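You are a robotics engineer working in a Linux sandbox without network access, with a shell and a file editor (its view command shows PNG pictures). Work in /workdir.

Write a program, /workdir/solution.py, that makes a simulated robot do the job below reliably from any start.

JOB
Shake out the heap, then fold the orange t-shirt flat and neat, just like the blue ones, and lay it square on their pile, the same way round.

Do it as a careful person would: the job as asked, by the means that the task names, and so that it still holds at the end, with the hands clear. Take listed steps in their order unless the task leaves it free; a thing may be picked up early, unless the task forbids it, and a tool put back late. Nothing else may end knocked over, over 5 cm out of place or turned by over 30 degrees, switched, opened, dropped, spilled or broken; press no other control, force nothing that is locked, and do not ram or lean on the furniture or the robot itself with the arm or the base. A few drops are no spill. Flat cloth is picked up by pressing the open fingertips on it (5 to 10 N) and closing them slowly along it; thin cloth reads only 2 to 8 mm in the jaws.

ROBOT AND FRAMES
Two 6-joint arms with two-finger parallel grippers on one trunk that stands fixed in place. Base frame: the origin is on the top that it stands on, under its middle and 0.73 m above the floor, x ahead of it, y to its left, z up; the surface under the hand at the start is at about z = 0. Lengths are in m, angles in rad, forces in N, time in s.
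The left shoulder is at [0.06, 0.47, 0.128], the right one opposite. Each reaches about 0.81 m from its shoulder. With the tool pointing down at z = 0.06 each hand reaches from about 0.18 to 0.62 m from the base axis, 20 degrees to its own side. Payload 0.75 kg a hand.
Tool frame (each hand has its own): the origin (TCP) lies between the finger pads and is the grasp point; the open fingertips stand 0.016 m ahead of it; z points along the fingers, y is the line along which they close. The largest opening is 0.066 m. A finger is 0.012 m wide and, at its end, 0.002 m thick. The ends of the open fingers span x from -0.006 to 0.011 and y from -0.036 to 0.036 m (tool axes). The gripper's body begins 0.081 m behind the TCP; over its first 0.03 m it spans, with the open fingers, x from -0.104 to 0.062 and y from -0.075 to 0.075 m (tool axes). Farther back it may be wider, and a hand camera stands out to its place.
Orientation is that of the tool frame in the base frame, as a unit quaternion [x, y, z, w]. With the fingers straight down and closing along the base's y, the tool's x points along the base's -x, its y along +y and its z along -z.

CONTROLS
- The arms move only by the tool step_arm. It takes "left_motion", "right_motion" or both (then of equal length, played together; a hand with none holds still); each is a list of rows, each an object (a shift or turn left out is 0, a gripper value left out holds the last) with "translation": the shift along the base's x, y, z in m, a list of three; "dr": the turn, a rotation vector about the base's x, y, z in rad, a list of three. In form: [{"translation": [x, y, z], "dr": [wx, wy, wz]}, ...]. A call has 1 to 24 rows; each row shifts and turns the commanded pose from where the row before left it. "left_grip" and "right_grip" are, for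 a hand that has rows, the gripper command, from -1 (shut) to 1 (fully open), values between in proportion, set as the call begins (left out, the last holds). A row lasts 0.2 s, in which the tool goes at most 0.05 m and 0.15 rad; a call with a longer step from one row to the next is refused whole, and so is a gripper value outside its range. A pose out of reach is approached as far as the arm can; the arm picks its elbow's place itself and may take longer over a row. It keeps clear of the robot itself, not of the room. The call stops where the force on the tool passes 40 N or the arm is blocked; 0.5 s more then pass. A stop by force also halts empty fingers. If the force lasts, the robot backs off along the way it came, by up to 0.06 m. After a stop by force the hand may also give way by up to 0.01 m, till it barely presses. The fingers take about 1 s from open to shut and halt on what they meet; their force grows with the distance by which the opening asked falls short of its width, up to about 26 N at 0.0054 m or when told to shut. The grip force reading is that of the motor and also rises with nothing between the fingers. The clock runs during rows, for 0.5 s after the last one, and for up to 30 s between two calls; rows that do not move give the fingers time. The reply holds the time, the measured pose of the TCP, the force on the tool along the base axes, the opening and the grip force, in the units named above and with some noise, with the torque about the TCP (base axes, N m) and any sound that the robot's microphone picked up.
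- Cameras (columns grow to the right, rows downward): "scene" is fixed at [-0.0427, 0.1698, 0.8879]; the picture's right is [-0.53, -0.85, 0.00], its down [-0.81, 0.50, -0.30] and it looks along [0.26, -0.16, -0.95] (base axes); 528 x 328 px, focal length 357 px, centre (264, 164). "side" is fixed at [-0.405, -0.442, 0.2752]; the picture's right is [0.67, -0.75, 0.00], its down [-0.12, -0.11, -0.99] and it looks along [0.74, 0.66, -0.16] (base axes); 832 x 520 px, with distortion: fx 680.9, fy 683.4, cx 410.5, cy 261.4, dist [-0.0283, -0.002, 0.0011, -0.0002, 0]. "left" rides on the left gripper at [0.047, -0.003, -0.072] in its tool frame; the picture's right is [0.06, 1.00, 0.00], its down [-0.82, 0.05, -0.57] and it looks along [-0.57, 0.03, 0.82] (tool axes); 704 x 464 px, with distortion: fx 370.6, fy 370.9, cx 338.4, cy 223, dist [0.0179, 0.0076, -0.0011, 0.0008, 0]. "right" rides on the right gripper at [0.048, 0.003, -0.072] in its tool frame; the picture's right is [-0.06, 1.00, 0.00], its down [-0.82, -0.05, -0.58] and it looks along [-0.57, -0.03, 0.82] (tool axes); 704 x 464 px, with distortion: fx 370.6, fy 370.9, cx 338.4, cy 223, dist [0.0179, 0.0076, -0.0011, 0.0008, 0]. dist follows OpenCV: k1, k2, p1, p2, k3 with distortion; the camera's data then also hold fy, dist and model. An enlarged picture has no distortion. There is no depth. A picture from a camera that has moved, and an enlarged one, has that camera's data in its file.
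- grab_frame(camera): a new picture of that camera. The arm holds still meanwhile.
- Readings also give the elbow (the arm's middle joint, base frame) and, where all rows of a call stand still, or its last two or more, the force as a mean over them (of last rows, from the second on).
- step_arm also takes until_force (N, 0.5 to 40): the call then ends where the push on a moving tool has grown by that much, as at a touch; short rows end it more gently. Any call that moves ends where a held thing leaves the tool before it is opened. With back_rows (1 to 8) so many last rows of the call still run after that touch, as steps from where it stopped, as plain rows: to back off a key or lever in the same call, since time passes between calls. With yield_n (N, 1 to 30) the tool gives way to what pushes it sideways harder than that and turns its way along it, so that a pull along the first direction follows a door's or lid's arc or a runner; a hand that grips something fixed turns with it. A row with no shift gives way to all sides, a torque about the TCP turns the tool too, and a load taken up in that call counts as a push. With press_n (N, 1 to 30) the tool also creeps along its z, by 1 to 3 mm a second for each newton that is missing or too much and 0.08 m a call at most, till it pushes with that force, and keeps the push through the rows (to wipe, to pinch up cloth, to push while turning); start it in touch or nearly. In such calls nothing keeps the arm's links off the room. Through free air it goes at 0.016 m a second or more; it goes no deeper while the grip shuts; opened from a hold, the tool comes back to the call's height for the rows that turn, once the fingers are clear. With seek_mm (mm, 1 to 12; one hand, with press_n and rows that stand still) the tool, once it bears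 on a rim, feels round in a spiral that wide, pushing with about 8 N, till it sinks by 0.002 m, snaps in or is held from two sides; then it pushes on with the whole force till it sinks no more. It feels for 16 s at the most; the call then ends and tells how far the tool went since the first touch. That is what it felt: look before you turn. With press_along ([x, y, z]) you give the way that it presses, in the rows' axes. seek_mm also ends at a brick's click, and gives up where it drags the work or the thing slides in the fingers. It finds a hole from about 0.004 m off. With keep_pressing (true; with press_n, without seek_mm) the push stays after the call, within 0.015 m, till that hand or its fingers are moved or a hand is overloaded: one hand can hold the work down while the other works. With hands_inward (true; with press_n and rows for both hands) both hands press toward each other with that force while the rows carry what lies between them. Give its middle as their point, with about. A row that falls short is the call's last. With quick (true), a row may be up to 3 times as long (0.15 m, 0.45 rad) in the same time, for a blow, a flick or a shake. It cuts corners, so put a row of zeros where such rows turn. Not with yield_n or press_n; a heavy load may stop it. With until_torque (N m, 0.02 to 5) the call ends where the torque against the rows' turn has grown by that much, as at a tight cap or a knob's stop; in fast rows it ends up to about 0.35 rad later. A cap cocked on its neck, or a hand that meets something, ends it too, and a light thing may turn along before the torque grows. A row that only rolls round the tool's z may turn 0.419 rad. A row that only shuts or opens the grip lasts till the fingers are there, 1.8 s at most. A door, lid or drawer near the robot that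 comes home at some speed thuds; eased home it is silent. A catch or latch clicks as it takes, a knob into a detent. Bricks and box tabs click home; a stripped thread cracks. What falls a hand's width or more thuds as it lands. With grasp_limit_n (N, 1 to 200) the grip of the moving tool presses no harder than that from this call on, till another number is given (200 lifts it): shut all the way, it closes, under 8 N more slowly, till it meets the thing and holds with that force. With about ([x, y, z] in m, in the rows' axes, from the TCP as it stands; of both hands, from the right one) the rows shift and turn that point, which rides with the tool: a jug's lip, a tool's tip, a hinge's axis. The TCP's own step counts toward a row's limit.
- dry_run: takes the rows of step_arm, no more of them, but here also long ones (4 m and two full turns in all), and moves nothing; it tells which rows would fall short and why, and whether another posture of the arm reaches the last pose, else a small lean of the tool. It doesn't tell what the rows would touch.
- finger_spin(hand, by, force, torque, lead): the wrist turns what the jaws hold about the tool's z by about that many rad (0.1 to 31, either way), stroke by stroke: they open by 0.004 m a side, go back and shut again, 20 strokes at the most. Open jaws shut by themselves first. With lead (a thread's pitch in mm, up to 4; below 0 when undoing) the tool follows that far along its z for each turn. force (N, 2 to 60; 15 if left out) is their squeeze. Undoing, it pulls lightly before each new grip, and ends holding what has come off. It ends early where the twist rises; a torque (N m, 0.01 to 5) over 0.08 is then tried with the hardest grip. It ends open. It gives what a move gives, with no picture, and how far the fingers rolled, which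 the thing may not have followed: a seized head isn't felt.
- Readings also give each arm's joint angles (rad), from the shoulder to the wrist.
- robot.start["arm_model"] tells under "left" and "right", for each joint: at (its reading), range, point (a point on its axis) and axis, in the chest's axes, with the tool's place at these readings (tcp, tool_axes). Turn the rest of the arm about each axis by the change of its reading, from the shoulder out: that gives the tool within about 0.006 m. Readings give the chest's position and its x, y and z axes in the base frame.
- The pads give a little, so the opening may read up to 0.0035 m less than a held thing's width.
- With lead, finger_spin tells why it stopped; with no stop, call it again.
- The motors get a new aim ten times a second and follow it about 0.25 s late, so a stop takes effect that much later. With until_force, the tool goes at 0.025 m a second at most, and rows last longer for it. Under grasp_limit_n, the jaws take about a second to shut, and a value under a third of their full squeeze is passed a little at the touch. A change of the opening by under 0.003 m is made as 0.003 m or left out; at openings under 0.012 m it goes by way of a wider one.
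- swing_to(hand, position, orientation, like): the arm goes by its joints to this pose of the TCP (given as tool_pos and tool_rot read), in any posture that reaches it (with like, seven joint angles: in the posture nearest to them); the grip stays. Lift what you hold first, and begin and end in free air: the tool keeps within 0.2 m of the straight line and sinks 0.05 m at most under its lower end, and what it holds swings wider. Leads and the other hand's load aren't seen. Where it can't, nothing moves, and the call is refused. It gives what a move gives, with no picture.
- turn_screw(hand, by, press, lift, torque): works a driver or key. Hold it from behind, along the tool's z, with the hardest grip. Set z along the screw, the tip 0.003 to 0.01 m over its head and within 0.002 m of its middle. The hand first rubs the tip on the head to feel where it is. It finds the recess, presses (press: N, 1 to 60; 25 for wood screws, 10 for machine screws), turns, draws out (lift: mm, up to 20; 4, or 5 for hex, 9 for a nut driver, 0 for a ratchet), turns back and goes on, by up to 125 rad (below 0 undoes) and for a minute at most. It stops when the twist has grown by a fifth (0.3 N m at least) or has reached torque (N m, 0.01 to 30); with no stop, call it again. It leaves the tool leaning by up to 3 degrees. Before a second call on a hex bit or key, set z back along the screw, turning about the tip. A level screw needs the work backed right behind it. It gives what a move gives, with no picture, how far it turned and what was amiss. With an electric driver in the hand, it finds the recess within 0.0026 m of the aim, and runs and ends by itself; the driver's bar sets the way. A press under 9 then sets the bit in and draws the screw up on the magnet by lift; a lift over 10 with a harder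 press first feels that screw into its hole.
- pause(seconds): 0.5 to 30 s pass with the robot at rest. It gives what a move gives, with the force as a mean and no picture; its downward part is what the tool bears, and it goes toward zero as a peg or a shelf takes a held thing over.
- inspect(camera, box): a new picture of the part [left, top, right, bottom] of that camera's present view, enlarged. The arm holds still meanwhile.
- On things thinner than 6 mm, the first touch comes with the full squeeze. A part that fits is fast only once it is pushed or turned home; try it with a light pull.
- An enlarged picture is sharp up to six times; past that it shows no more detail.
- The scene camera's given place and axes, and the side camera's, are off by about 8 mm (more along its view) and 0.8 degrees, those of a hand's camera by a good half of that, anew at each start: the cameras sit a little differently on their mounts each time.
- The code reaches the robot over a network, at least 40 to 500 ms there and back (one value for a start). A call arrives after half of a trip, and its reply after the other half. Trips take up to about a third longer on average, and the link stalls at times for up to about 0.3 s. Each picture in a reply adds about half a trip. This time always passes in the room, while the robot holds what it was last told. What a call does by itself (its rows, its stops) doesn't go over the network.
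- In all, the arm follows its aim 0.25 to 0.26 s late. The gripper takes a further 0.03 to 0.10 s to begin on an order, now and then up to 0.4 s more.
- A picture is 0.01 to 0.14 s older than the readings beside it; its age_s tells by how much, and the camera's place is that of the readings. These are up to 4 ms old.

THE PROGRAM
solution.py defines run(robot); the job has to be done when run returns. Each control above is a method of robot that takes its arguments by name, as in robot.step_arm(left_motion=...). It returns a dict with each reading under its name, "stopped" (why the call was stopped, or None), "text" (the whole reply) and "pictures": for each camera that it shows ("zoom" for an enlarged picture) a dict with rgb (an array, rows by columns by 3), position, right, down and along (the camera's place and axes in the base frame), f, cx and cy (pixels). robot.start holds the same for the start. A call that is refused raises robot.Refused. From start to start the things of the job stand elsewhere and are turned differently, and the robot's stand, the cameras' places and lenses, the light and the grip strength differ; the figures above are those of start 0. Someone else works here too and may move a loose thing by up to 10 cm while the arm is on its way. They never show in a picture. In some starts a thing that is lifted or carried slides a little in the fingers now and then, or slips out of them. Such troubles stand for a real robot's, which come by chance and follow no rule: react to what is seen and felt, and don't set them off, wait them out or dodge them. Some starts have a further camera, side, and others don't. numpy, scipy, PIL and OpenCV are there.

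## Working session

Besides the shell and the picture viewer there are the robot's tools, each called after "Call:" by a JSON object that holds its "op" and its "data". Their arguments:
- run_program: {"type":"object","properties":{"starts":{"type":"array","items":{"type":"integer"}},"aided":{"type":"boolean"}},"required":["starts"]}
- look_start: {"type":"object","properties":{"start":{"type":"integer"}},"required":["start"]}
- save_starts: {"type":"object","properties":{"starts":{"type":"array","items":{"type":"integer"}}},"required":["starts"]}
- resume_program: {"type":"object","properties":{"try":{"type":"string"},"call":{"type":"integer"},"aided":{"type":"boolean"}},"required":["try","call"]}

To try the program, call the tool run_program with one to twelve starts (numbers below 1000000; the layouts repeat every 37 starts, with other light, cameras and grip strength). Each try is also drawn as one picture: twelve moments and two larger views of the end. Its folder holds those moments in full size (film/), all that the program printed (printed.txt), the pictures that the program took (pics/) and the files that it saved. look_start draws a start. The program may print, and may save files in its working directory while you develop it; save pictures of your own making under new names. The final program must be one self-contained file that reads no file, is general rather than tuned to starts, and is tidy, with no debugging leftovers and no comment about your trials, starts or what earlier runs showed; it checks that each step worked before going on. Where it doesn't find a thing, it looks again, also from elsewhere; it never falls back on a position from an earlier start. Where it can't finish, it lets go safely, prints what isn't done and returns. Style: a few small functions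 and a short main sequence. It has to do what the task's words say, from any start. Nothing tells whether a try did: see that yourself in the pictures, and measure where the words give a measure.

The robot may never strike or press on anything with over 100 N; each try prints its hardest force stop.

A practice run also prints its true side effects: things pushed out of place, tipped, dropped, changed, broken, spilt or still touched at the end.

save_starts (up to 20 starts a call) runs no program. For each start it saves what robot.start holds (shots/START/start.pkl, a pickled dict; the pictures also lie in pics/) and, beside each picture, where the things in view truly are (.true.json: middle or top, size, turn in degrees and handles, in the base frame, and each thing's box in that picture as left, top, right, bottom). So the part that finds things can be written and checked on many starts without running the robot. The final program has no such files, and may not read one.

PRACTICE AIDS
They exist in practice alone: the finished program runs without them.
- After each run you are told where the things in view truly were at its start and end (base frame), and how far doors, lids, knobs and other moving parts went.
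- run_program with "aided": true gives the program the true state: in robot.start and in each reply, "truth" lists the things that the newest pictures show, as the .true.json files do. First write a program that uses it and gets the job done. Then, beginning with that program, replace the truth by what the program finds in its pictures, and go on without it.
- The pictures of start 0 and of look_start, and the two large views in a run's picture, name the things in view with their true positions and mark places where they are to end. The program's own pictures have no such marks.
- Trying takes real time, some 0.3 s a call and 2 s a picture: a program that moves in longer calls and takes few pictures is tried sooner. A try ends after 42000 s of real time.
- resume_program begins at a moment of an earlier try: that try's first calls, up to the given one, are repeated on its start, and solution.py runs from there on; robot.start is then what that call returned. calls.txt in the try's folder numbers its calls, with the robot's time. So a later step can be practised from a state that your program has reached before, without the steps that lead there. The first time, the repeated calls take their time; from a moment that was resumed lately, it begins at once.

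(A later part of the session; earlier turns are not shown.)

View /workdir/pics/m0.png

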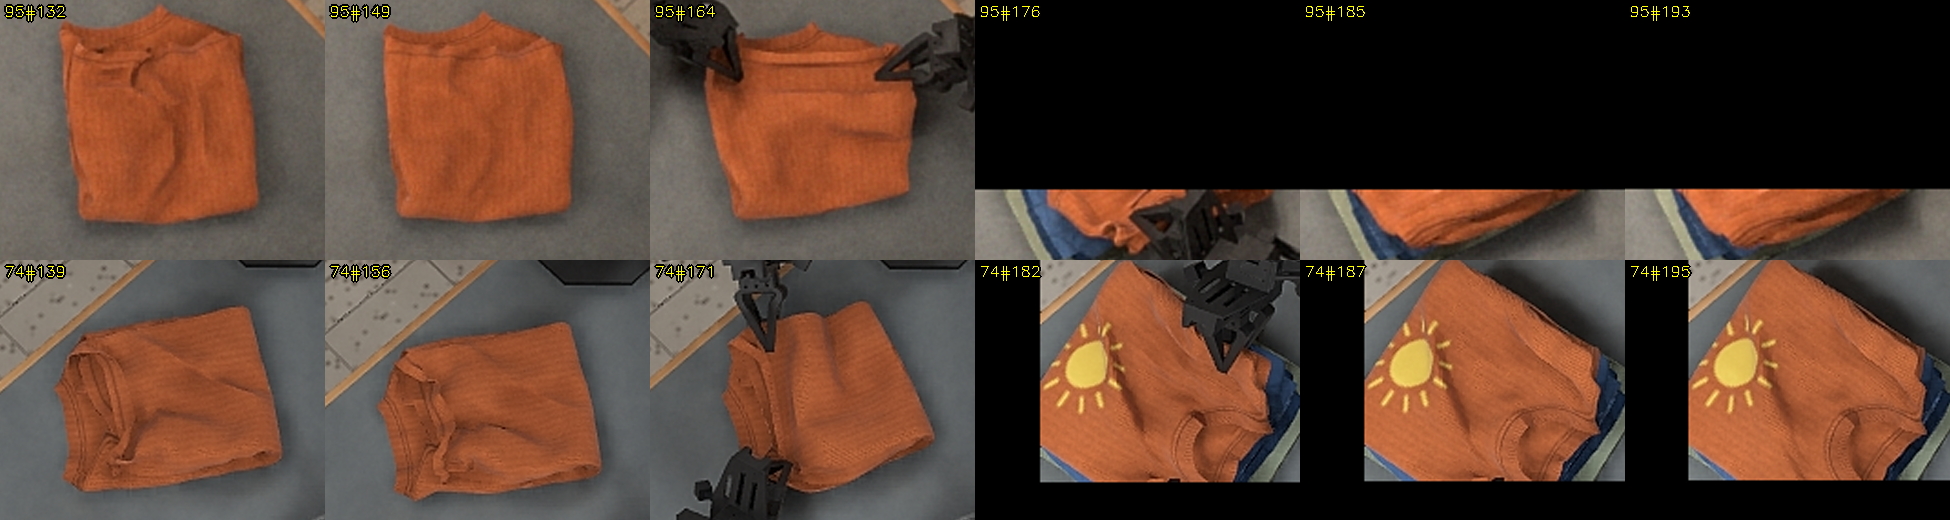

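```bash
cd /workdir; wc -l dev/job.py; sed -n 1,420p dev/job.py
```

```text
1116 dev/job.py
"""Shake out the orange t-shirt, fold it like the blue ones and lay it on their pile."""
from collections import namedtuple
from contextlib import suppress
from functools import partial
from itertools import product

import cv2
import numpy as np
from numpy.linalg import norm
from scipy import ndimage, stats
from scipy.spatial.transform import Rotation

HANDS = ("left", "right")
OTHER = {"left": "right", "right": "left"}
SIDE = {"left": 1.0, "right": -1.0}
SHOULDER = {h: np.array([0.06, 0.47 * SIDE[h], 0.128]) for h in HANDS}
LIMB, HAND_LENGTH, TIP, FULL_GAP = 0.303, 0.216, 0.016, 0.066
FARTHEST, WRIST_REACH, WRIST_BEND, WRIST_ROLL = 0.803, 0.58, (0.18, 2.0), 2.8

# Pictures are resampled onto this map of the table.
CELL = 0.002
GRID = np.stack(np.meshgrid(np.arange(0.9, -0.2, -CELL), np.arange(0.6, -0.5, -CELL), indexing="ij"), -1)

# The flat shirt, as (across, toward the hem) from its middle.
HALF_WIDTH, PILE_TOP, RUN_UP = 0.102, 0.053, 0.34
HALF = np.array([(0.03, -0.222), (0.058, -0.236), (0.16, -0.191), (0.268, -0.128), (0.215, -0.031),
                 (0.173, -0.041), (0.173, 0.236)])
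OUTLINE = np.vstack([HALF, HALF[::-1] * (-1, 1)])
BY_SLEEVE = np.array([(0.16, 0.22), (0.246, -0.122)])  # holds on a hem corner and that side's sleeve
BY_SHOULDER = np.array([(0.16, 0.22), (0.165, -0.175)])
SKEW = {"left": 0.65, "right": -0.12}  # of the hands that lay the folded shirt down
STEEP, LEVEL = 0.57, 0.17  # their fingers' dip on the table and above it
PILE_SIZE = np.array([0.208, 0.228])
FOLDED = np.array([(0.06, -0.109), (0.1, -0.094), (0.101, 0.05), (0.095, 0.115)])


class Setback(Exception):
    """A step did not work out."""


def note(*a): pass


def require(condition, complaint):
    if not condition:
        raise Setback(complaint)


# ---------------------------------------------------------------- geometry

def at(xy, z):
    return np.array([xy[0], xy[1], z])


def direction(v):
    return np.arctan2(v[1], v[0])


def heading(angle):
    return np.stack([np.cos(angle), np.sin(angle)], -1)


def turned(points, angle):
    return points[..., :1] * heading(angle) + points[..., 1:] * heading(angle + np.pi / 2)


def reach(hand, xy):
    return norm(xy - SHOULDER[hand][:2], axis=-1)


def along(polygon, step):
    return np.vstack([np.linspace(p, q, 1 + int(norm(q - p) / step), endpoint=False)
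                      for p, q in zip(polygon, np.roll(polygon, -1, 0))])


class Site(namedtuple("Site", "middle angle hem_hand")):
    """A shirt lying crosswise before the robot, its hem toward one hand."""

    def point(self, away, toward_hem):
        return self.middle + turned(np.array([away, toward_hem * SIDE[self.hem_hand]]), self.angle)

    def local(self, xy):
        return turned(xy - self.middle, -self.angle) * (1, SIDE[self.hem_hand])

    def distance(self):
        return np.sum(self.middle * heading(self.angle), -1)

    def yaw(self, hand):
        return self.angle - SIDE[hand] * np.pi / 2

    def hands(self):
        return self.hem_hand, OTHER[self.hem_hand]


# ---------------------------------------------------------------- pictures

def cells(points):
    return np.rint((GRID[0, 0] - points) / CELL).astype(np.int32)


def sample(field, points):
    i = np.clip(cells(points), 0, np.array(field.shape) - 1)
    return field[i[..., 0], i[..., 1]]


def filled(polygon):
    return cv2.fillPoly(np.zeros(GRID.shape[:2], np.uint8), [cells(polygon)[:, ::-1].copy()], 1) > 0


def depth_in(mask):
    """Distance from the mask's edge, positive inside."""
    inside, outside = (cv2.distanceTransform(m.astype(np.uint8), cv2.DIST_L2, 5).clip(0.5, 999) for m in (mask, ~mask))
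    return (inside - outside) * CELL


def grown(mask, by):
    return depth_in(mask) > -by


def area(mask):
    return mask.sum() * CELL ** 2


def largest(mask):
    labels, count = ndimage.label(ndimage.binary_opening(mask, iterations=2))
    return ndimage.binary_fill_holes(labels == 1 + np.argmax(np.bincount(labels.ravel(), minlength=2)[1:]))


def further_in(mask, xy, by):
    points = GRID[mask]
    distances = norm(points - xy, axis=1)
    return xy + by * heading(direction(points[distances < distances.min() + 0.05].mean(0) - xy))


def project(pic, points):
    d = points - pic["position"]
    depth = np.maximum(d @ pic["along"], 1e-3)
    x, y = d @ pic["right"] / depth, d @ pic["down"] / depth
    k1, k2 = pic.get("dist", (0, 0))[:2]
    r = np.minimum(x * x + y * y, 4)
    k = 1 + r * (k1 + r * k2)
    return np.stack([pic["cx"] + pic["f"] * x * k, pic["cy"] + pic.get("fy", pic["f"]) * y * k], -1)


def top_view(pic, z=0.005, part=True):
    """The picture (or a part of it) as a map of the plane at height z; black where it shows nothing."""
    uv = project(pic, np.dstack([GRID, np.full(GRID.shape[:2], z)])).astype(np.float32) - 0.5
    return cv2.remap(np.maximum(pic["rgb"], 1) * part, uv[..., 0], uv[..., 1], cv2.INTER_LINEAR)


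def channels(view):
    return cv2.GaussianBlur(view.astype(np.float32), (0, 0), 0.7).transpose(2, 0, 1)


def orange(view):
    r, g, b = channels(view)
    return (r > 0.98 * g) & (r > 1.7 * b) & (r > 35)


def blue(view):
    r, g, b = channels(view)
    return (b > 1.45 * r) & (b > 1.17 * g) & (b > 20)


def shows_print(view, cloth):
    r, g, b = channels(view)
    return area((g > 0.72 * r) & (g > 1.2 * np.median(g[cloth])) & (r > 0.85 * np.median(r[cloth])) & grown(cloth, -0.01)) > 4e-4


def free_table(view, cloth):
    """The plain surface that the cloth lies on."""
    log = np.log(view.astype(np.float32) + 12)
    slope = np.max([ndimage.gaussian_gradient_magnitude(log[..., c], 1.5) for c in range(3)], 0)
    plain = ((slope < 0.03) | grown(cloth, 0.022)) & view.any(2)
    labels, _ = ndimage.label(ndimage.binary_opening(plain, iterations=4))
    return grown(grown(labels == np.bincount(labels[cloth]).argmax(), 0.012), -0.006)


# ---------------------------------------------------------------- the shirt's outline
# A fit is (x, y, turn, fold normal, fold distance): the flat shirt, folded over along at most one line.

MAP_MIDDLE = GRID.mean((0, 1))
PATTERN = depth_in(filled(OUTLINE + MAP_MIDDLE))
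RIM = along(OUTLINE, 0.03)


def past_fold(fit, q):
    normal = heading(fit[..., 3:4])
    return q[..., :1] * normal[..., :1] + q[..., 1:] * normal[..., 1:] - fit[..., None, 4:], normal


def placed(fit, q):
    d, normal = past_fold(fit, q)
    return turned(q - 2 * np.maximum(d, 0) * normal, fit[..., 2:3]) + fit[..., None, :2]


def fit_depth(fit, points):
    q = turned(points - fit[..., None, :2], -fit[..., 2:3])
    d, normal = past_fold(fit, q)
    layers = sample(PATTERN, q + MAP_MIDDLE), sample(PATTERN, q - 2 * d * normal + MAP_MIDDLE)
    return np.minimum(-d[..., 0], np.maximum(*layers))


def search(cost, seeds, spread, breadth=300, rounds=50):
    """Minimise cost by shrinking random steps from the best of the seeds."""
    rng, costs = np.random.default_rng(0), cost(seeds)
    for keep, scale in zip(np.geomspace(breadth, 6, rounds).astype(int), np.geomspace(1, 0.05, rounds)):
        seeds, costs = seeds[np.argsort(costs)[:keep]], np.sort(costs)[:keep]
        trials = seeds + rng.normal(size=(max(3, breadth // keep), *seeds.shape)) * spread * scale
        trials, costs = np.vstack([seeds[None], trials]), np.vstack([costs, cost(trials)])
        seeds, costs = trials[costs.argmin(0), np.arange(len(seeds))], costs.min(0)
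    return seeds[costs.argmin()], costs.min()


def misfit(*distances):
    return sum(np.log1p((d / 0.008) ** 2).mean(-1) for d in distances)


def edge_points(mask, hidden):
    """Points picked at random from the visible part of the mask's edge."""
    return np.random.default_rng(0).permutation(GRID[mask & ~ndimage.binary_erosion(mask) & ~grown(hidden & ~mask, 0.006)])[:200]


def fit_shirt(cloth, hidden, site=None, fold=1.0):
    """The best fit to the cloth's silhouette; given a site, that of a shirt lying about there, its near side folded at fold."""
    edge, outside = edge_points(cloth, hidden)[:130], np.maximum(-depth_in(cloth | hidden), 0)
    require(len(edge) > 50, "too little of the shirt's edge is in view")

    def cost(fit):
        return misfit(fit_depth(fit, edge), sample(outside, placed(fit, RIM)))
    if site:
        guesses = (np.array([[*site.middle, site.angle + flip + turn, np.pi - flip, fold] for turn in np.linspace(-0.4, 0.4, 61)]) for flip in (0, np.pi))
        fits = [search(cost, seeds, [0.02, 0.02, 0.08, 0.06, 0.012], 60) for seeds in guesses]
        return min(fits, key=lambda f: f[1] + 0.3 * (site_of(f[0]).hem_hand != site.hem_hand))
    seeds = np.random.default_rng(0).uniform([-0.04, -0.04, 0, 0, 0], [0.04, 0.04, 2 * np.pi, 2 * np.pi, 0.55], (12000, 5))
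    seeds[:, 4] **= 2
    seeds[:, :2] += GRID[cloth].mean(0) - placed(seeds, 0.75 * RIM).mean(1)
    return search(cost, seeds, [0.02, 0.02, 0.15, 0.2, 0.025], 700)


def flaw(cloth, hidden, fit, cost):
    """How far the cloth is from lying as flat as the fit (1 is good enough), and whether more so at the hem."""
    missing = np.maximum(-sample(depth_in(cloth | hidden), placed(fit, RIM)), 0)
    allowed = np.where(RIM[:, 1] > 0, 0.024, 0.014)
    return max(cost / 0.5, (missing / allowed)[abs(RIM[:, 0]) < 0.13].max()), missing @ np.sign(RIM[:, 1] - 0.03) > 0


def site_of(fit):
    return Site(fit[:2], np.arctan(np.tan(fit[2])), "left" if np.cos(fit[2]) > 0 else "right")


# ---------------------------------------------------------------- the table

def aligned(pic, edge, guess):
    """The turn of the camera, close to the guess, that brings the cloth's edge in its picture onto these points."""
    view, place = top_view(pic, part=pic["clear"]), pic["position"]
    rays = np.c_[edge, np.full(len(edge), 0.005)] - place
    depth = depth_in(orange(view))

    def shown(turn):
        d = rays - np.cross(turn[..., None, :], rays)
        return place[:2] + d[..., :2] * rays[:, 2:] / d[..., 2:]
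    rays = rays[sample(depth_in(view.any(2)), shown(guess)) > 0.03]
    if len(rays) < 15:
        return guess
    seeds = guess + np.random.default_rng(0).normal(0, 0.04, (1500, 3))
    return search(lambda turn: misfit(sample(depth, shown(turn))) + 30 * np.sum((turn - guess) ** 2, -1), seeds, 0.015, 60, 25)[0]


def blended(view, extra):
    """The view, with what it misses taken from the extra one."""
    valid = grown(extra.any(2), -0.006)
    both = valid & view.any(2)
    weight = np.where(valid, np.clip(depth_in(view.any(2)) / 0.03, 0, 1), 1)[..., None]
    return weight * view + (1 - weight) * extra * np.median(view[both] / np.maximum(extra[both], 1), 0)


class Table:
    """A map of the table from the scene camera, filled in from a hand's camera where that shows too little."""

    def __init__(self, arms):
        self.arms, self.turns, self.clutter = arms, {h: np.zeros(3) for h in HANDS}, GRID[..., 0] < -0.03
        heap, view = self.look(whole=True)
        self.clutter = grown(orange(view) & ~grown(heap, 0.016), 0.004)
        self.seen = depth_in(view.any(2))
        self.free = free_table(view, heap)
        self.room = np.min([depth_in(self.free | (self.seen < 0.012)), norm(GRID, axis=2) - 0.05,
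                            *(reach(h, GRID) - 0.11 for h in HANDS)], 0)
        self.shaking_site = self.best_site(self.lacks_to_shake, "left")
        self.sites = {h: self.best_site(self.lacks_to_fold, h) for h in HANDS}

    def look(self, whole=False):
        """The cloth's mask and the map."""
        view = top_view(self.arms.robot.grab_frame(camera="scene")["pictures"]["scene"])
        cloth, unseen = largest(orange(view) & ~self.clutter), ~view.any(2)
        wanted = grown(cloth, 0.01) | (whole or area(cloth) < 0.003) & (norm(GRID - (0.22, 0), axis=2) < 0.22)
        for hand in HANDS:
            if area(wanted & unseen & (SIDE[hand] * GRID[..., 1] > 0)) > 0.0004 and not self.arms.holds(hand):
                view = blended(view, self.from_above(hand, edge_points(cloth, unseen)))
                cloth, unseen = largest(orange(view) & ~self.clutter), ~view.any(2)
        require(area(cloth) > 0.003, "the orange shirt is not in view")
        return cloth, view

    def from_above(self, hand, edge):
        arms, side = self.arms, SIDE[hand]
        with suppress(Setback):
            arms.go({hand: [arms.pose(hand, (0.34, 0.31 * side) - arms.offset[hand], 0.5, -3.1 * side, (0.68, -0.3 * side))]}, FULL_GAP, 0.1)
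        pic = arms.picture(hand)
        arms.go({hand: [arms.parked(hand)]}, step=0.1)
        self.turns[hand] = aligned(pic, edge, self.turns[hand])
        note("turn", hand, self.turns[hand].round(3))
        pic.update({axis: Rotation.from_rotvec(self.turns[hand]).apply(pic[axis]) for axis in ("right", "down", "along")})
        return top_view(pic, part=pic["clear"])

    def hidden(self, cloth, view):
        """Where the map tells nothing of the cloth: off the free table, out of view or under an arm."""
        return grown(~self.free | (view.max(2) < 0.6 * np.median(view[self.free & ~cloth & view.any(2)])), 0.006)

    def best_site(self, lacks, hem_hand):
        def cost(p):
            return np.sum(np.maximum(list(lacks(Site(p[..., :2], p[..., 2], hem_hand))), 0) ** 2, 0) + 1e-3 * p[..., 2] ** 2
        seeds = np.random.default_rng(0).uniform([0.1, -0.2, -0.8], [0.4, 0.2, 0.8], (2000, 3))
        p, c = search(cost, seeds, [0.01, 0.01, 0.05], 40, 20)
        note("site", hem_hand, p.round(3), round(c * 1000, 1))
        return Site(p[:2], p[2], hem_hand)

    def cramped(self, site, outline, ends):
        """By how much a shirt laid at the site lacks room or view, and the hands that lay it lack room or reach."""
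        for q in outline:
            yield from (0.3 * (0.03 - sample(field, site.point(*q))) for field in (self.room, self.seen))
        for hand, (a, b) in ends:
            end = site.point(a, b)
            yield from (4 * (0.2 - reach(hand, end)), 4 * (0.15 - norm(end, axis=-1)), 0.4 * (0.05 - end[..., 0]),
                        0.5 * (reach(hand, site.point(RUN_UP, b)) - 0.66))

    def lacks_to_shake(self, site):
        yield from self.cramped(site, along(np.array([(-0.13, -0.27), (0.19, -0.1), (0.19, 0.1), (-0.13, 0.27)]), 0.06),
                                [("left", (-0.11, 0.24)), ("right", (-0.11, -0.24))])
        yield from (9 * (0.18 - site.distance()), 0.2 * (site.distance() - 0.22))
        for hand in HANDS:
            sleeve = site.point(0.18, -0.03 * SIDE[hand])
            yield from (2 * (0.04 - sample(self.room, sleeve)), 2 * (reach(hand, sleeve) - 0.66))

    def lacks_to_fold(self, site):
        yield from self.cramped(site, RIM[RIM[:, 0] > -0.18][::2], zip(site.hands(), (0.02, 0) + BY_SLEEVE * (-1, 1)))
        yield from self.cramped(site, [], [(OTHER[site.hem_hand], (0.02, 0) + BY_SHOULDER[1] * (-1, 1))])
        yield from (0.02 - sample(self.room, site.point(a, b)) for a in (-0.11, 0.11) for b in np.linspace(-0.23, 0.23, 14))
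        for hand, q in zip(site.hands(), BY_SLEEVE):
            yield from (4 * (0.035 - sample(self.room, site.point(*q))), reach(hand, site.point(*q)) - 0.56)
        yield from (3 * (reach(site.hem_hand, site.point(0.1, -0.18)) - 0.69),
                    3 * (reach(OTHER[site.hem_hand], site.point(0.08, 0.22)) - 0.72), 9 * (0.2 - site.distance()))

    def hold_near(self, cloth, hand, xy, depth=0.013):
        """The spot just inside the cloth's edge that the hand can pinch nearest to xy, and how far off it is."""
        points = GRID[cloth]
        misses = norm(points - xy, axis=1) + 2 * abs(depth_in(cloth)[cloth] - depth) + ~self.can_pinch(hand, points)
        return points[misses.argmin()], misses.min()

    def can_pinch(self, hand, xy):
        return (sample(self.room, xy) > 0.022) & (abs(reach(hand, xy + self.arms.offset[hand]) - 0.445) < 0.275) & (norm(xy, axis=-1) > 0.11)


# ---------------------------------------------------------------- the arms
# A pose is (x, y, z, yaw, tilt x, tilt y): the fingertips' place, the heading across which they close,
# and the way and angle by which the fingers lean from straight down.

def tilted(tilt):
    return Rotation.from_rotvec(tilt @ np.array([(0, -1, 0), (1, 0, 0)]))


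def fingers(tilt):
    return tilted(tilt).apply([0, 0, -1])


def moved(pose, by):
    return pose + np.pad(by, (0, 6 - len(by)))


def within_reach(arm, yaw, tilt):
    """The yaw and tilt nearest to those asked with which the fingertips get to arm from the shoulder."""
    leans, outward = np.linspace(-1, 2, 301), heading(direction(arm))
    sideways = tilt - np.dot(tilt, outward) * outward
    tilts = tilt - np.clip((norm(arm) - 0.72) / 0.05, 0, 1) * sideways + leans[:, None] * outward
    wrists = arm - HAND_LENGTH * fingers(tilts)
    span = norm(wrists, axis=1)
    slopes = np.arccos(wrists[:, 2] / span) + np.arccos(np.minimum(span / (2 * LIMB), 1))
    bends = np.pi - np.sum(tilts * heading(direction(wrists.T)), 1) - slopes
    i = np.argmin(np.maximum(span - WRIST_REACH, 0) + abs(bends - np.clip(bends, *WRIST_BEND)) + 0.055 * abs(leans))
    _, elbow_axis, forearm = Rotation.from_euler("ZY", [direction(wrists[i]), slopes[i]]).as_matrix().T
    wrist_axis = tilted(-tilts[i]).apply(np.cross(forearm, fingers(tilts[i])) + 0.1 * elbow_axis)
    unrolled = direction([wrist_axis[1], -wrist_axis[0]])
    return unrolled if yaw is None else np.clip(yaw, unrolled - WRIST_ROLL, unrolled + WRIST_ROLL), *tilts[i]


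def reachable(hand, pose):
    return np.array([*pose[:3], *within_reach(pose[:3] - SHOULDER[hand], pose[3], pose[4:])])


def steps_between(start, end, count):
    """The TCP's shifts and turns along the way from one pose to another."""
    poses = np.linspace(start, end, count + 1)
    turns = tilted(poses[:, 4:]) * Rotation.from_rotvec(poses[:, 3:4] * (0, 0, 1))
    return np.diff(poses[:, :3] - TIP * fingers(poses[:, 4:]), axis=0), (turns[1:] * turns[:-1].inv()).as_rotvec()


class Arms:
    """Both arms, moved by the places of their fingertips."""

    def __init__(self, robot):
        self.robot, self.now = robot, robot.start
        self.aim = {h: self.measured(h) for h in HANDS}
        self.offset = {h: np.zeros(2) for h in HANDS}  # from the scene camera's map to each hand's own

    def measured(self, hand):
        turn, joints = Rotation.from_quat(self.now[hand + "_tool_rot"]), self.now[hand + "_joint angles"]
        ahead = turn.apply([0, 0, 1])
        tilt = np.arctan2(norm(ahead[:2]), -ahead[2]) * heading(direction(ahead))
        yaw = np.unwrap([SIDE[hand] * (joints[-1] - joints[0]), direction((tilted(-tilt) * turn).apply([-1, 0, 0]))])[1]
        return np.array([*self.now[hand + "_tool_pos"] + TIP * ahead, yaw, *tilt])
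```

```bash
cd /workdir; sed -n 420,800p dev/job.py
```

```text
    def tip(self, hand):
        return self.measured(hand)[:3] - at(self.offset[hand], 0)

    def holds(self, hand, least=0.0004):
        return least < self.now[hand + "_finger_gap"] < 0.025

    def pose(self, hand, xy, z, yaw=None, tilt=(0, 0)):
        tip = at(xy + self.offset[hand], z)
        return np.array([*tip, *within_reach(tip - SHOULDER[hand], yaw, tilt)])

    def withdrawn(self, hand, by):
        return moved(self.aim[hand], -by * fingers(self.aim[hand][4:]))

    def shifted(self, hand, by):
        return reachable(hand, moved(self.aim[hand], by))

    def parked(self, hand):
        return self.pose(hand, (0.29, 0.42 * SIDE[hand]), 0.18)

    def call(self, rows, ends, gap, **options):
        grips = {} if gap is None else {h + "_grip": 2 * gap / FULL_GAP - 1 for h in rows}
        self.now = self.robot.step_arm(**{h + "_motion": r for h, r in rows.items()}, **grips, **options)
        pressed = np.array(options.get("press_along", (0, 0, 0)))
        for h in ends:
            pose = self.measured(h)
            ends[h] = moved(ends[h], ((pose - ends[h])[:3] @ pressed + 0.006) * pressed)
            sag = 0.01 if rows[h][-1]["translation"][2] < -0.01 else 0.05  # friction holds a rising arm low
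            lag = np.clip(ends[h] - pose, (-0.01, -0.01, -0.01, -0.1, -0.1, -0.1), (0.01, 0.01, sag, 0.1, 0.1, 0.1))
            self.aim[h] = pose if self.now["stopped"] else pose + lag
        require(not self.now["stopped"], self.now["stopped"])
        require(all(norm((ends[h] - self.aim[h])[:2]) < 0.03 for h in ends), "an arm fell short of its aim")

    def go(self, paths, gap=None, step=0.049, **options):
        """Lead each hand through its list of poses, the hands keeping time with each other."""
        rows, poses = {h: [] for h in paths}, {h: [self.aim[h]] for h in paths}
        for i in range(max(map(len, paths.values()))):
            legs = {h: (poses[h][-1], path[min(i, len(path) - 1)]) for h, path in paths.items()}
            longest = 8 * norm([steps_between(*leg, 8) for leg in legs.values()], axis=3).max((0, 2))
            count = 1 + int(max(longest / (step, max(0.145, 3 * step))))
            for h, leg in legs.items():
                rows[h] += [{"translation": d.tolist(), "dr": w.tolist()} for d, w in zip(*steps_between(*leg, count))]
                poses[h] += list(np.linspace(*leg, count + 1)[1:])
        if step > 0.05:
            options["quick"] = True
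        for i in range(0, max(map(len, rows.values())), 24):
            self.call({h: rows[h][i:i + 24] for h in paths}, {h: poses[h][:i + 25][-1] for h in paths}, gap, **options)

    def carry(self, paths, **options):
        self.go(paths, **options)
        require(all(map(self.holds, paths)), "the cloth slipped from the fingers")

    def settle(self, poses):
        """Make up for what the soft joints have left of the way to these poses."""
        for _ in range(4):
            rest = {h: np.clip(pose - self.measured(h), -0.02, 0.02)[:3] for h, pose in poses.items()}
            if np.abs(list(rest.values())).max() < 0.004:
                break
            self.go({h: 2 * [moved(self.aim[h], rest[h])] for h in poses})

    def apart(self):
        return (self.tip("left") - self.tip("right"))[:2]

    def tauten(self):
        """Draw the hands apart until the cloth between them is taut."""
        across = heading(direction(self.apart()))
        self.go({h: [moved(self.aim[h], 0.01 * SIDE[h] * across)] for h in HANDS})
        self.go({"left": 20 * [self.aim["left"]]}, press_n=5, press_along=at(across, 0).tolist())

    def shut(self):
        self.go({h: 5 * [self.aim[h]] for h in HANDS}, 0)

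    def let_go(self, hands=HANDS, gap=0.035, brush=None):
        """Open the fingers and draw them back, or on by the shift brush to wipe the held edge flat; then park."""
        paths = {}
        for h in hands:
            back = -fingers(self.aim[h][4:])
            clear = 0.04 * back if brush is None else at(brush, 0.012)
            paths[h] = [self.shifted(h, by) for by in (0.001 * back, 0.002 * back, clear / 2, clear, clear + 0.01 * back + (0, 0, 0.06))] + [self.parked(h)]
        self.go(paths, gap, 0.09)

    def picture(self, hand):
        """The hand camera's picture, with a mask of the part that is clear of the fingers."""
        pic = dict(self.robot.grab_frame(camera=hand)["pictures"][hand])
        u, v = project(pic, self.measured(hand)[:3])
        rows, columns = np.indices(pic["rgb"].shape[:2])[..., None]
        between = (5 * self.now[hand + "_finger_gap"] - 0.06) * pic["f"] + 0.3 * np.maximum(rows - v, 0)
        return {**pic, "clear": (rows < v - 0.11 * pic["f"]) | (abs(columns - u) < between)}

    def sight(self, hand, xy, cloth, colour=orange, z=0.005):
        """Match the hand camera's view of the cloth near xy with the map, and so correct that hand's offset."""
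        pic = self.picture(hand)
        found = colour(top_view(pic, z))
        known = grown(top_view(pic, z, pic["clear"]).any(2), -0.003) & (norm(GRID - xy - self.offset[hand], axis=2) < 0.08)
        if found[known].sum() < 60:
            return
        steps = np.arange(-0.04, 0.041, CELL)
        shifts = np.stack(np.meshgrid(steps, steps), -1).reshape(-1, 2)
        wrong = (sample(cloth, GRID[known][::3] - self.offset[hand] - shifts[:, None]) != found[known][::3]).mean(1)
        best = np.argmin(wrong + 30 * np.sum(shifts ** 2, 1))
        slant = (xy + self.offset[hand] - pic["position"][:2]) / (pic["position"][2] - z)
        doubt = np.clip(norm(slant) - 0.7, 0, 1) * (shifts[best] @ slant) / (slant @ slant)  # seen aslant, raised cloth seems farther off
        if wrong[best] < 0.2:
            self.offset[hand] = np.clip(self.offset[hand] + shifts[best] - doubt * slant, -0.05, 0.05)
        note("sight", hand, xy.round(3), self.offset[hand].round(3), round(wrong[best], 3))

    def over(self, hand, spot, z, back=0.0):
        xy, yaw, *tilt = spot
        pose = self.pose(hand, xy, z, yaw, *tilt)
        if reach(hand, xy + self.offset[hand]) > 0.59:  # only fingers that close across their lean both meet the table
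            level = self.pose(hand, xy, z)[3]
            pose = self.pose(hand, xy, z, level + np.pi * np.fix((pose[3] - level) / 2.2), *tilt)
        return reachable(hand, moved(pose, -back * fingers(pose[4:])))

    def hover(self, spots, gap, z=0.0):
        self.go({h: [self.over(h, s, z + up, 0.05) for up in (0.07, 0.025)] for h, s in spots.items()}, gap, 0.07)

    def press(self, paths, gap=None, step=0.049, force=6):
        self.go(paths, gap, step, press_n=force, press_along=[0, 0, -1])

    def touch(self, spots, z=0.0):
        """Press the open fingertips on each hand's (place, yaw, tilt)."""
        for slack in (0.0, 0.01):
            low = {h: z + slack + np.interp(reach(h, s[0]), (0.55, 0.72), (0.004, 0.022)) for h, s in spots.items()}
            with suppress(Setback):
                self.go({h: [self.over(h, s, low[h] + 0.03)] for h, s in spots.items()})
                return self.press({h: [self.over(h, s, low[h] + up) for up in [0.012] + 6 * [0]] for h, s in spots.items()})

    def pinch(self, spots, z=0.0):
        """Touch the spots and close the fingers; True if all hold cloth."""
        self.touch(spots, z)
        for _ in range(2):
            with suppress(Setback):
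                self.press({h: [self.withdrawn(h, 0.0004 * i) for i in range(1, 6)] for h in spots}, 0)
                break
        return all(map(self.holds, spots))

    def slip_under(self, spots, shifts):
        """Touch the table at the spots and slide each hand's lower finger under the cloth."""
        self.hover(spots, 0.045, 0.019)
        self.touch(spots, 0.019)
        for move in (partial(self.press, force=3), self.go, self.go):
            with suppress(Setback):
                rest = {h: spots[h][0] + shifts[h] + self.offset[h] - self.aim[h][:2] for h in spots}
                return move({h: [self.shifted(h, at(rest[h], 0.002))] for h in spots}, step=0.0035)

    def slip_out(self, hand, z):
        """Open the hand at the height z and draw its lower finger out from under the cloth; then park."""
        self.go({hand: 2 * [self.shifted(hand, (0, 0, z - self.aim[hand][2]))]})
        out = -heading(direction(self.aim[hand][4:]))
        way = (0, 0.001), (0, 0.002), (0, 0.003), (0.055, 0.025)
        self.go({hand: [self.shifted(hand, at(by * out, up)) for by, up in way]}, 0.036, 0.02)
        self.let_go([hand], 0.036)

    def take(self, spots, cloth, gap=0.036, least=0.0004):
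        """Pinch the cloth at each hand's spot, again where the jaws hold less than least."""
        for _ in range(3):
            self.hover(spots, gap)
            for h, (xy, *_) in spots.items():
                self.sight(h, xy, cloth)
            self.pinch(spots)
            spots = {h: (further_in(cloth, xy, 0.004), *rest) for h, (xy, *rest) in spots.items() if not self.holds(h, least)}
            if not spots:
                return True
            self.go({h: [self.withdrawn(h, by) for by in (0.005, 0.012)] for h in spots}, gap)
        return False


# ---------------------------------------------------------------- spreading

def far_tip(table, cloth, hand, origin):
    """A spot just inside that end of the cloth which is farthest from origin."""
    points = GRID[cloth]
    points = points[table.can_pinch(hand, points)]
    require(len(points), "the shirt is out of reach")
    return further_in(cloth, points[norm(points - origin, axis=1).argmax()], 0.016)


def trail(arms, hand, x, length):
    """Let the shirt hang from one hand and draw it out on the table toward that hand's side."""
    y = min(length - 0.33, 0.06)
    way = (-0.08, 0.3), (y, length + 0.03), (y - 0.05, length - 0.05), (-0.2, 0.15), (0.2 - length if length < 0.5 else -0.33, 0.13)
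    arms.carry({hand: [arms.pose(hand, (x + 0.04 * (y < -0.3), -y * SIDE[hand]), z) for y, z in way]}, step=0.07)


def take_far_tip(arms, table, hand, origin):
    for _ in range(3):
        cloth, _ = table.look()
        spot = far_tip(table, cloth, hand, origin)
        note("tip", spot)
        require(not arms.holds(OTHER[hand]) or norm(spot - arms.tip(OTHER[hand])[:2]) > 0.25, "the shirt hangs bunched up")
        if arms.take({hand: (spot, None)}, cloth, 0.04):
            return
        arms.let_go([hand])
    raise Setback("the end of the shirt could not be picked up")


def lean_back(xy):
    """A tilt that keeps the wrist out in front while the fingertips come close to the robot."""
    return np.clip((xy[0] - 0.1) / HAND_LENGTH, -0.45, 0), 0


def shake_and_lay(arms, ends, far_end, angle, slack=0.0):
    """Shake the shirt and draw it onto the table against the heading angle, from far_end to the hands' ends."""
    away = heading(angle)
    drops = {h: (far_end - ends[h]) @ away for h in HANDS}

    def hanging(h, ahead, above):
        return at(ends[h] + turned(np.array([drops[h] + ahead, -SIDE[h] * slack / 2]), angle), drops[h] + above)

    def lead(way, step):
        arms.carry({h: [arms.pose(h, p[:2], p[2], angle - SIDE[h] * np.pi / 2, lean_back(p)) for p in way(h)] for h in HANDS}, step=step)
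    run_up = max(a for a in np.arange(-0.2, 0.11, 0.01) if a == -0.2 or all(norm(hanging(h, a, 0.04) - SHOULDER[h]) < 0.75 for h in HANDS))
    lead(lambda h: [hanging(h, run_up - 0.16, 0.06)], 0.07)
    lead(lambda h: [hanging(h, run_up - 0.09 - 0.08 * (i % 2), 0.09 - 0.05 * (i % 2)) for i in range(5)], 0.13)
    lead(lambda h: [hanging(h, run_up, 0.04), hanging(h, run_up, 0.02), at(ends[h] + 0.05 * away, 0.06), at(ends[h], 0.03)], 0.049)


def put_down(arms):
    middle = (arms.tip("left") + arms.tip("right")) / 2
    arms.go({h: [moved(arms.aim[h], at(0.05 * (middle - arms.tip(h)), -0.018))] for h in HANDS})
    arms.let_go()


def loosen(arms, table, cloth, x):
    """Pick up the heap by its middle, be it on the table or on the pile, and draw it out. Returns the hand used."""
    spot = GRID.reshape(-1, 2)[np.argmax(depth_in(cloth))]
    on_table = sample(table.free, spot)
    hand = "right" if on_table and reach("right", spot) < 0.7 else min(HANDS, key=lambda h: reach(h, spot))
    for z in (0.05, 0) if on_table else (0.062, 0.056):
        arms.hover({hand: (spot, None)}, 0.04, z)
        if arms.pinch({hand: (spot, None)}, z):
            break
    arms.carry({hand: [arms.shifted(hand, (0, 0, 0.22))]})
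    trail(arms, hand, x, 0.38)
    arms.let_go([hand])
    return hand


def shake_out(arms, table):
    """Go hand over hand to two far ends of the shirt, shake it between them and lay it down."""
    site, (cloth, _) = table.shaking_site, table.look()
    x = np.clip(site.middle[0] - 0.02, 0.17, 0.21)
    origin = (x, 0.4 * SIDE[loosen(arms, table, cloth, x)]) if area(cloth & table.free) < 0.05 else (-0.5, 0)
    take_far_tip(arms, table, "right", origin)
    trail(arms, "right", x, 0.53)
    take_far_tip(arms, table, "left", (x, -0.4))
    span = min(0.52, norm(arms.apart()) + 0.45 * arms.tip("right")[2])
    note("span", round(span, 3))
    shake_and_lay(arms, {h: site.point(-0.11, SIDE[h] * span / 2) for h in HANDS}, site.point(0.24, 0), site.angle)
    put_down(arms)


def open_side(table, cloth, fit, holds, hands):
    """How badly these holds on the flat shirt lie for the hands (1 is too bad), and the hands' spots."""
    d, normal = past_fold(fit, holds)
    doubled = np.sum(abs(d[:, 0]) * (sample(PATTERN, holds - 2 * d * normal + MAP_MIDDLE) > -0.01))
    buried = sum(abs(sample(depth_in(cloth), placed(fit, RIM[norm(RIM - q, axis=1) < 0.06]))).mean() for q in holds)
    spots, misses = zip(*(table.hold_near(cloth, h, p) for h, p in zip(hands, placed(fit, holds))))
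    trouble = 5 * (doubled + buried + sum(misses)) + 1.5 * max(0, max(map(reach, hands, spots)) - 0.55)
    crowded = norm(spots[0] - spots[1]) < 0.26 or SIDE[hands[0]] * (spots[0] - spots[1])[1] < -0.15
    return trouble + crowded, {h: (p, direction(q - p)) for h, p, q in zip(hands, spots, spots[::-1])}


def take_side(arms, table, site):
    """Pinch one side of the shirt; of one laid at a site, the far side. Returns the hem's hand and the holds, or None.

    Held by the shoulder it is laid flattest; by the sleeve, it is ready to be folded once it lies on its front."""
    for _ in range(3):
        cloth, view = table.look()
        if area(cloth) < 0.07:
            return None
        hidden = table.hidden(cloth, view) | (site.local(GRID)[..., 0] < -0.08 if site else False)
        (fit, cost), front_up, choices = fit_shirt(cloth, hidden, site), shows_print(view, cloth), []
        note("fit", fit.round(3).tolist(), round(cost, 2), "area", round(area(cloth), 3), "flaw", round(flaw(cloth, hidden, fit, cost)[0], 2), front_up)
        for side, hands, holds in product([SIDE[site_of(fit).hem_hand]] if site else (1, -1), (HANDS, HANDS[::-1]), (BY_SLEEVE, BY_SHOULDER)):
            trouble, spots = open_side(table, cloth, fit, holds * (side, 1), hands)
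            lands_on_front = front_up == (side == SIDE[hands[0]])
            if trouble < 1:
                note("side", side, hands[0], holds is BY_SLEEVE, lands_on_front, round(trouble, 2))
                choices.append((trouble + 0.3 * (lands_on_front != (holds is BY_SLEEVE)), spots, hands[0], holds))
        if cost > (1.9 if site else 1.25) or not choices:
            return None
        _, spots, hem_hand, holds = min(choices, key=lambda choice: choice[0])
        if arms.take(spots, cloth):
            return hem_hand, holds
        arms.let_go()
    return None


def lay_sideways(arms, site, holds, slant):
    """Shake the shirt, held by one side, and lay it at the site; by slant, the hem's hand is held higher."""
    ends = np.array([site.point(0.02 - a, b) for a, b in holds])
    full = norm(ends[0] - ends[1])
    span = min(full - 0.008, norm(arms.apart()) + (0.02 if holds is BY_SLEEVE else 0.05))
    note("hold", holds is BY_SLEEVE, round(norm(arms.apart()), 3))
    ends = ends.mean(0) + span / full * (ends - ends.mean(0))
    shake_and_lay(arms, dict(zip(site.hands(), ends)), site.point(0.265, -0.128), site.angle - slant * SIDE[site.hem_hand], 0.015)


def lay_to_fold(arms, table, site, tolerance):
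    """Lay the shirt, held by hem and sleeve, at the site. Returns where it lies, and whether flat on its front."""
    for slant in (0.15, 0.25):
        lay_sideways(arms, site, BY_SLEEVE, slant)
        cloth, view = table.look()
        hidden = table.hidden(cloth, view) | (site.local(GRID)[..., 0] < -0.1)
        fit, cost = fit_shirt(cloth, hidden, site)
        laid, (rumpled, at_hem) = site_of(fit), flaw(cloth, hidden, fit, cost)
        astray = max(norm(laid.local(arms.tip(h)[:2]) - (0.02 - a, b)) for h, (a, b) in zip(laid.hands(), BY_SLEEVE))
        note("laid", fit.round(3).tolist(), round(cost, 2), "s", slant, "flaw", round(rumpled, 2), "astray", round(astray, 3), "print", shows_print(view, cloth), "apart", round(norm(arms.apart()), 3))
        foldable = astray < 0.075 and norm(arms.apart()) > 0.35 - 0.03 * tolerance and not shows_print(view, cloth)
        if not foldable or rumpled < tolerance or at_hem:  # more slant only helps the shoulders
            break
    return laid, foldable and rumpled < tolerance


# ---------------------------------------------------------------- folding

def crease(table, site, sign):
    """The line (slope and distance from the middle) of the folded edge on one side of the shirt, or None."""
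    cloth, view = table.look()
    a, b = site.local(edge_points(cloth, table.hidden(cloth, view))).T
    on = (abs(sign * a - 0.11) < 0.045) & (abs(b - 0.02) < 0.19)
    return stats.theilslopes(sign * a[on], b[on], method="joint")[:2] if on.sum() > 6 and np.ptp(b[on]) > 0.08 else None


def fold_side(arms, table, site, sign, line):
    """Turn the held side of the shirt (the far one if sign is 1) over, until it creases at the distance line from the middle."""
    def pose(hand, a, b, z, turn):
        xy = site.point(sign * a, b)
        return arms.pose(hand, xy, z, site.yaw(hand), sign * max(0.19 * turn, sign * lean_back(xy)[0]) * heading(site.angle))
    ends, paths = {}, {}
    for h, held, taken_up in zip(site.hands(), BY_SLEEVE[:, 0], (0.014, 0.025)):
        a, b = site.local(arms.tip(h)[:2])
        held = min(held, abs(a) + 0.04)
        ends[h] = np.array([2 * line - held + taken_up + 0.015 * (sign < 0), b])
        paths[h] = [pose(h, np.interp(np.cos(t), (-1, 1), (ends[h][0], abs(a))), b, 0.016 + 0.6 * (held - line) * np.sin(t), t)
                    for t in np.linspace(0, np.pi, 6)[1:]]
    arms.carry(paths, step=0.045)
    for _ in range(3):
        found = crease(table, site, sign)
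        excess = {h: np.clip(np.polyval(found, 0.8 * b) - line, -0.02, 0.02) if found else 0.0 for h, (_, b) in ends.items()}
        note("crease", sign, round(line, 3), found and np.round(found, 3), {h: round(x, 3) for h, x in excess.items()})
        if max(map(abs, excess.values())) < 0.004:
            break
        ends = {h: end - (1.6 * excess[h], 0) for h, end in ends.items()}
        arms.carry({h: [pose(h, *end, z, np.pi) for z in (0.03, 0.016, 0.016)] for h, end in ends.items()})
    arms.let_go(brush=-sign * 0.035 * heading(site.angle))


def fold_far_side(arms, table, site, tolerance):
    """Fold in the second side, unless the shirt shows itself rumpled. Returns where it then lies, or None."""
    for _ in range(3):
        cloth, view = table.look()
        hidden = table.hidden(cloth, view)
        fit, cost = fit_shirt(cloth, hidden, site, HALF_WIDTH)
        site, excess = site_of(fit), fit[4] - HALF_WIDTH
        trouble, spots = open_side(table, cloth, fit, BY_SLEEVE * (SIDE[site.hem_hand], 1), site.hands())
        note("fit", fit.round(3).tolist(), round(cost, 2), "area", round(area(cloth), 3), "flaw", round(flaw(cloth, hidden, fit, cost)[0], 2), "far", round(trouble, 2))
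        if trouble > 1 or max(flaw(cloth, hidden, fit, cost)[0] / 1.3, abs(excess) / 0.015) > tolerance:
            return None
        if arms.take(spots, cloth):
            fold_side(arms, table, site, 1, HALF_WIDTH - 0.6 * excess)
            return site
        arms.let_go()
    return None


def spread_and_fold_sides(arms, table):
    """Shake the shirt and turn it over until it lies flat on its front, then fold in both sides."""
    site, turns = None, 0
    for tolerance in np.linspace(1, 1.7, 18):
        taken = turns < 6 and take_side(arms, table, site)
        if not taken:
            site, turns = None, 0
            shake_out(arms, table)
            continue
        site, turns = table.sites[taken[0]], turns + 1
        if taken[1] is BY_SHOULDER:
            lay_sideways(arms, site, BY_SHOULDER, 0.03)
            put_down(arms)
```

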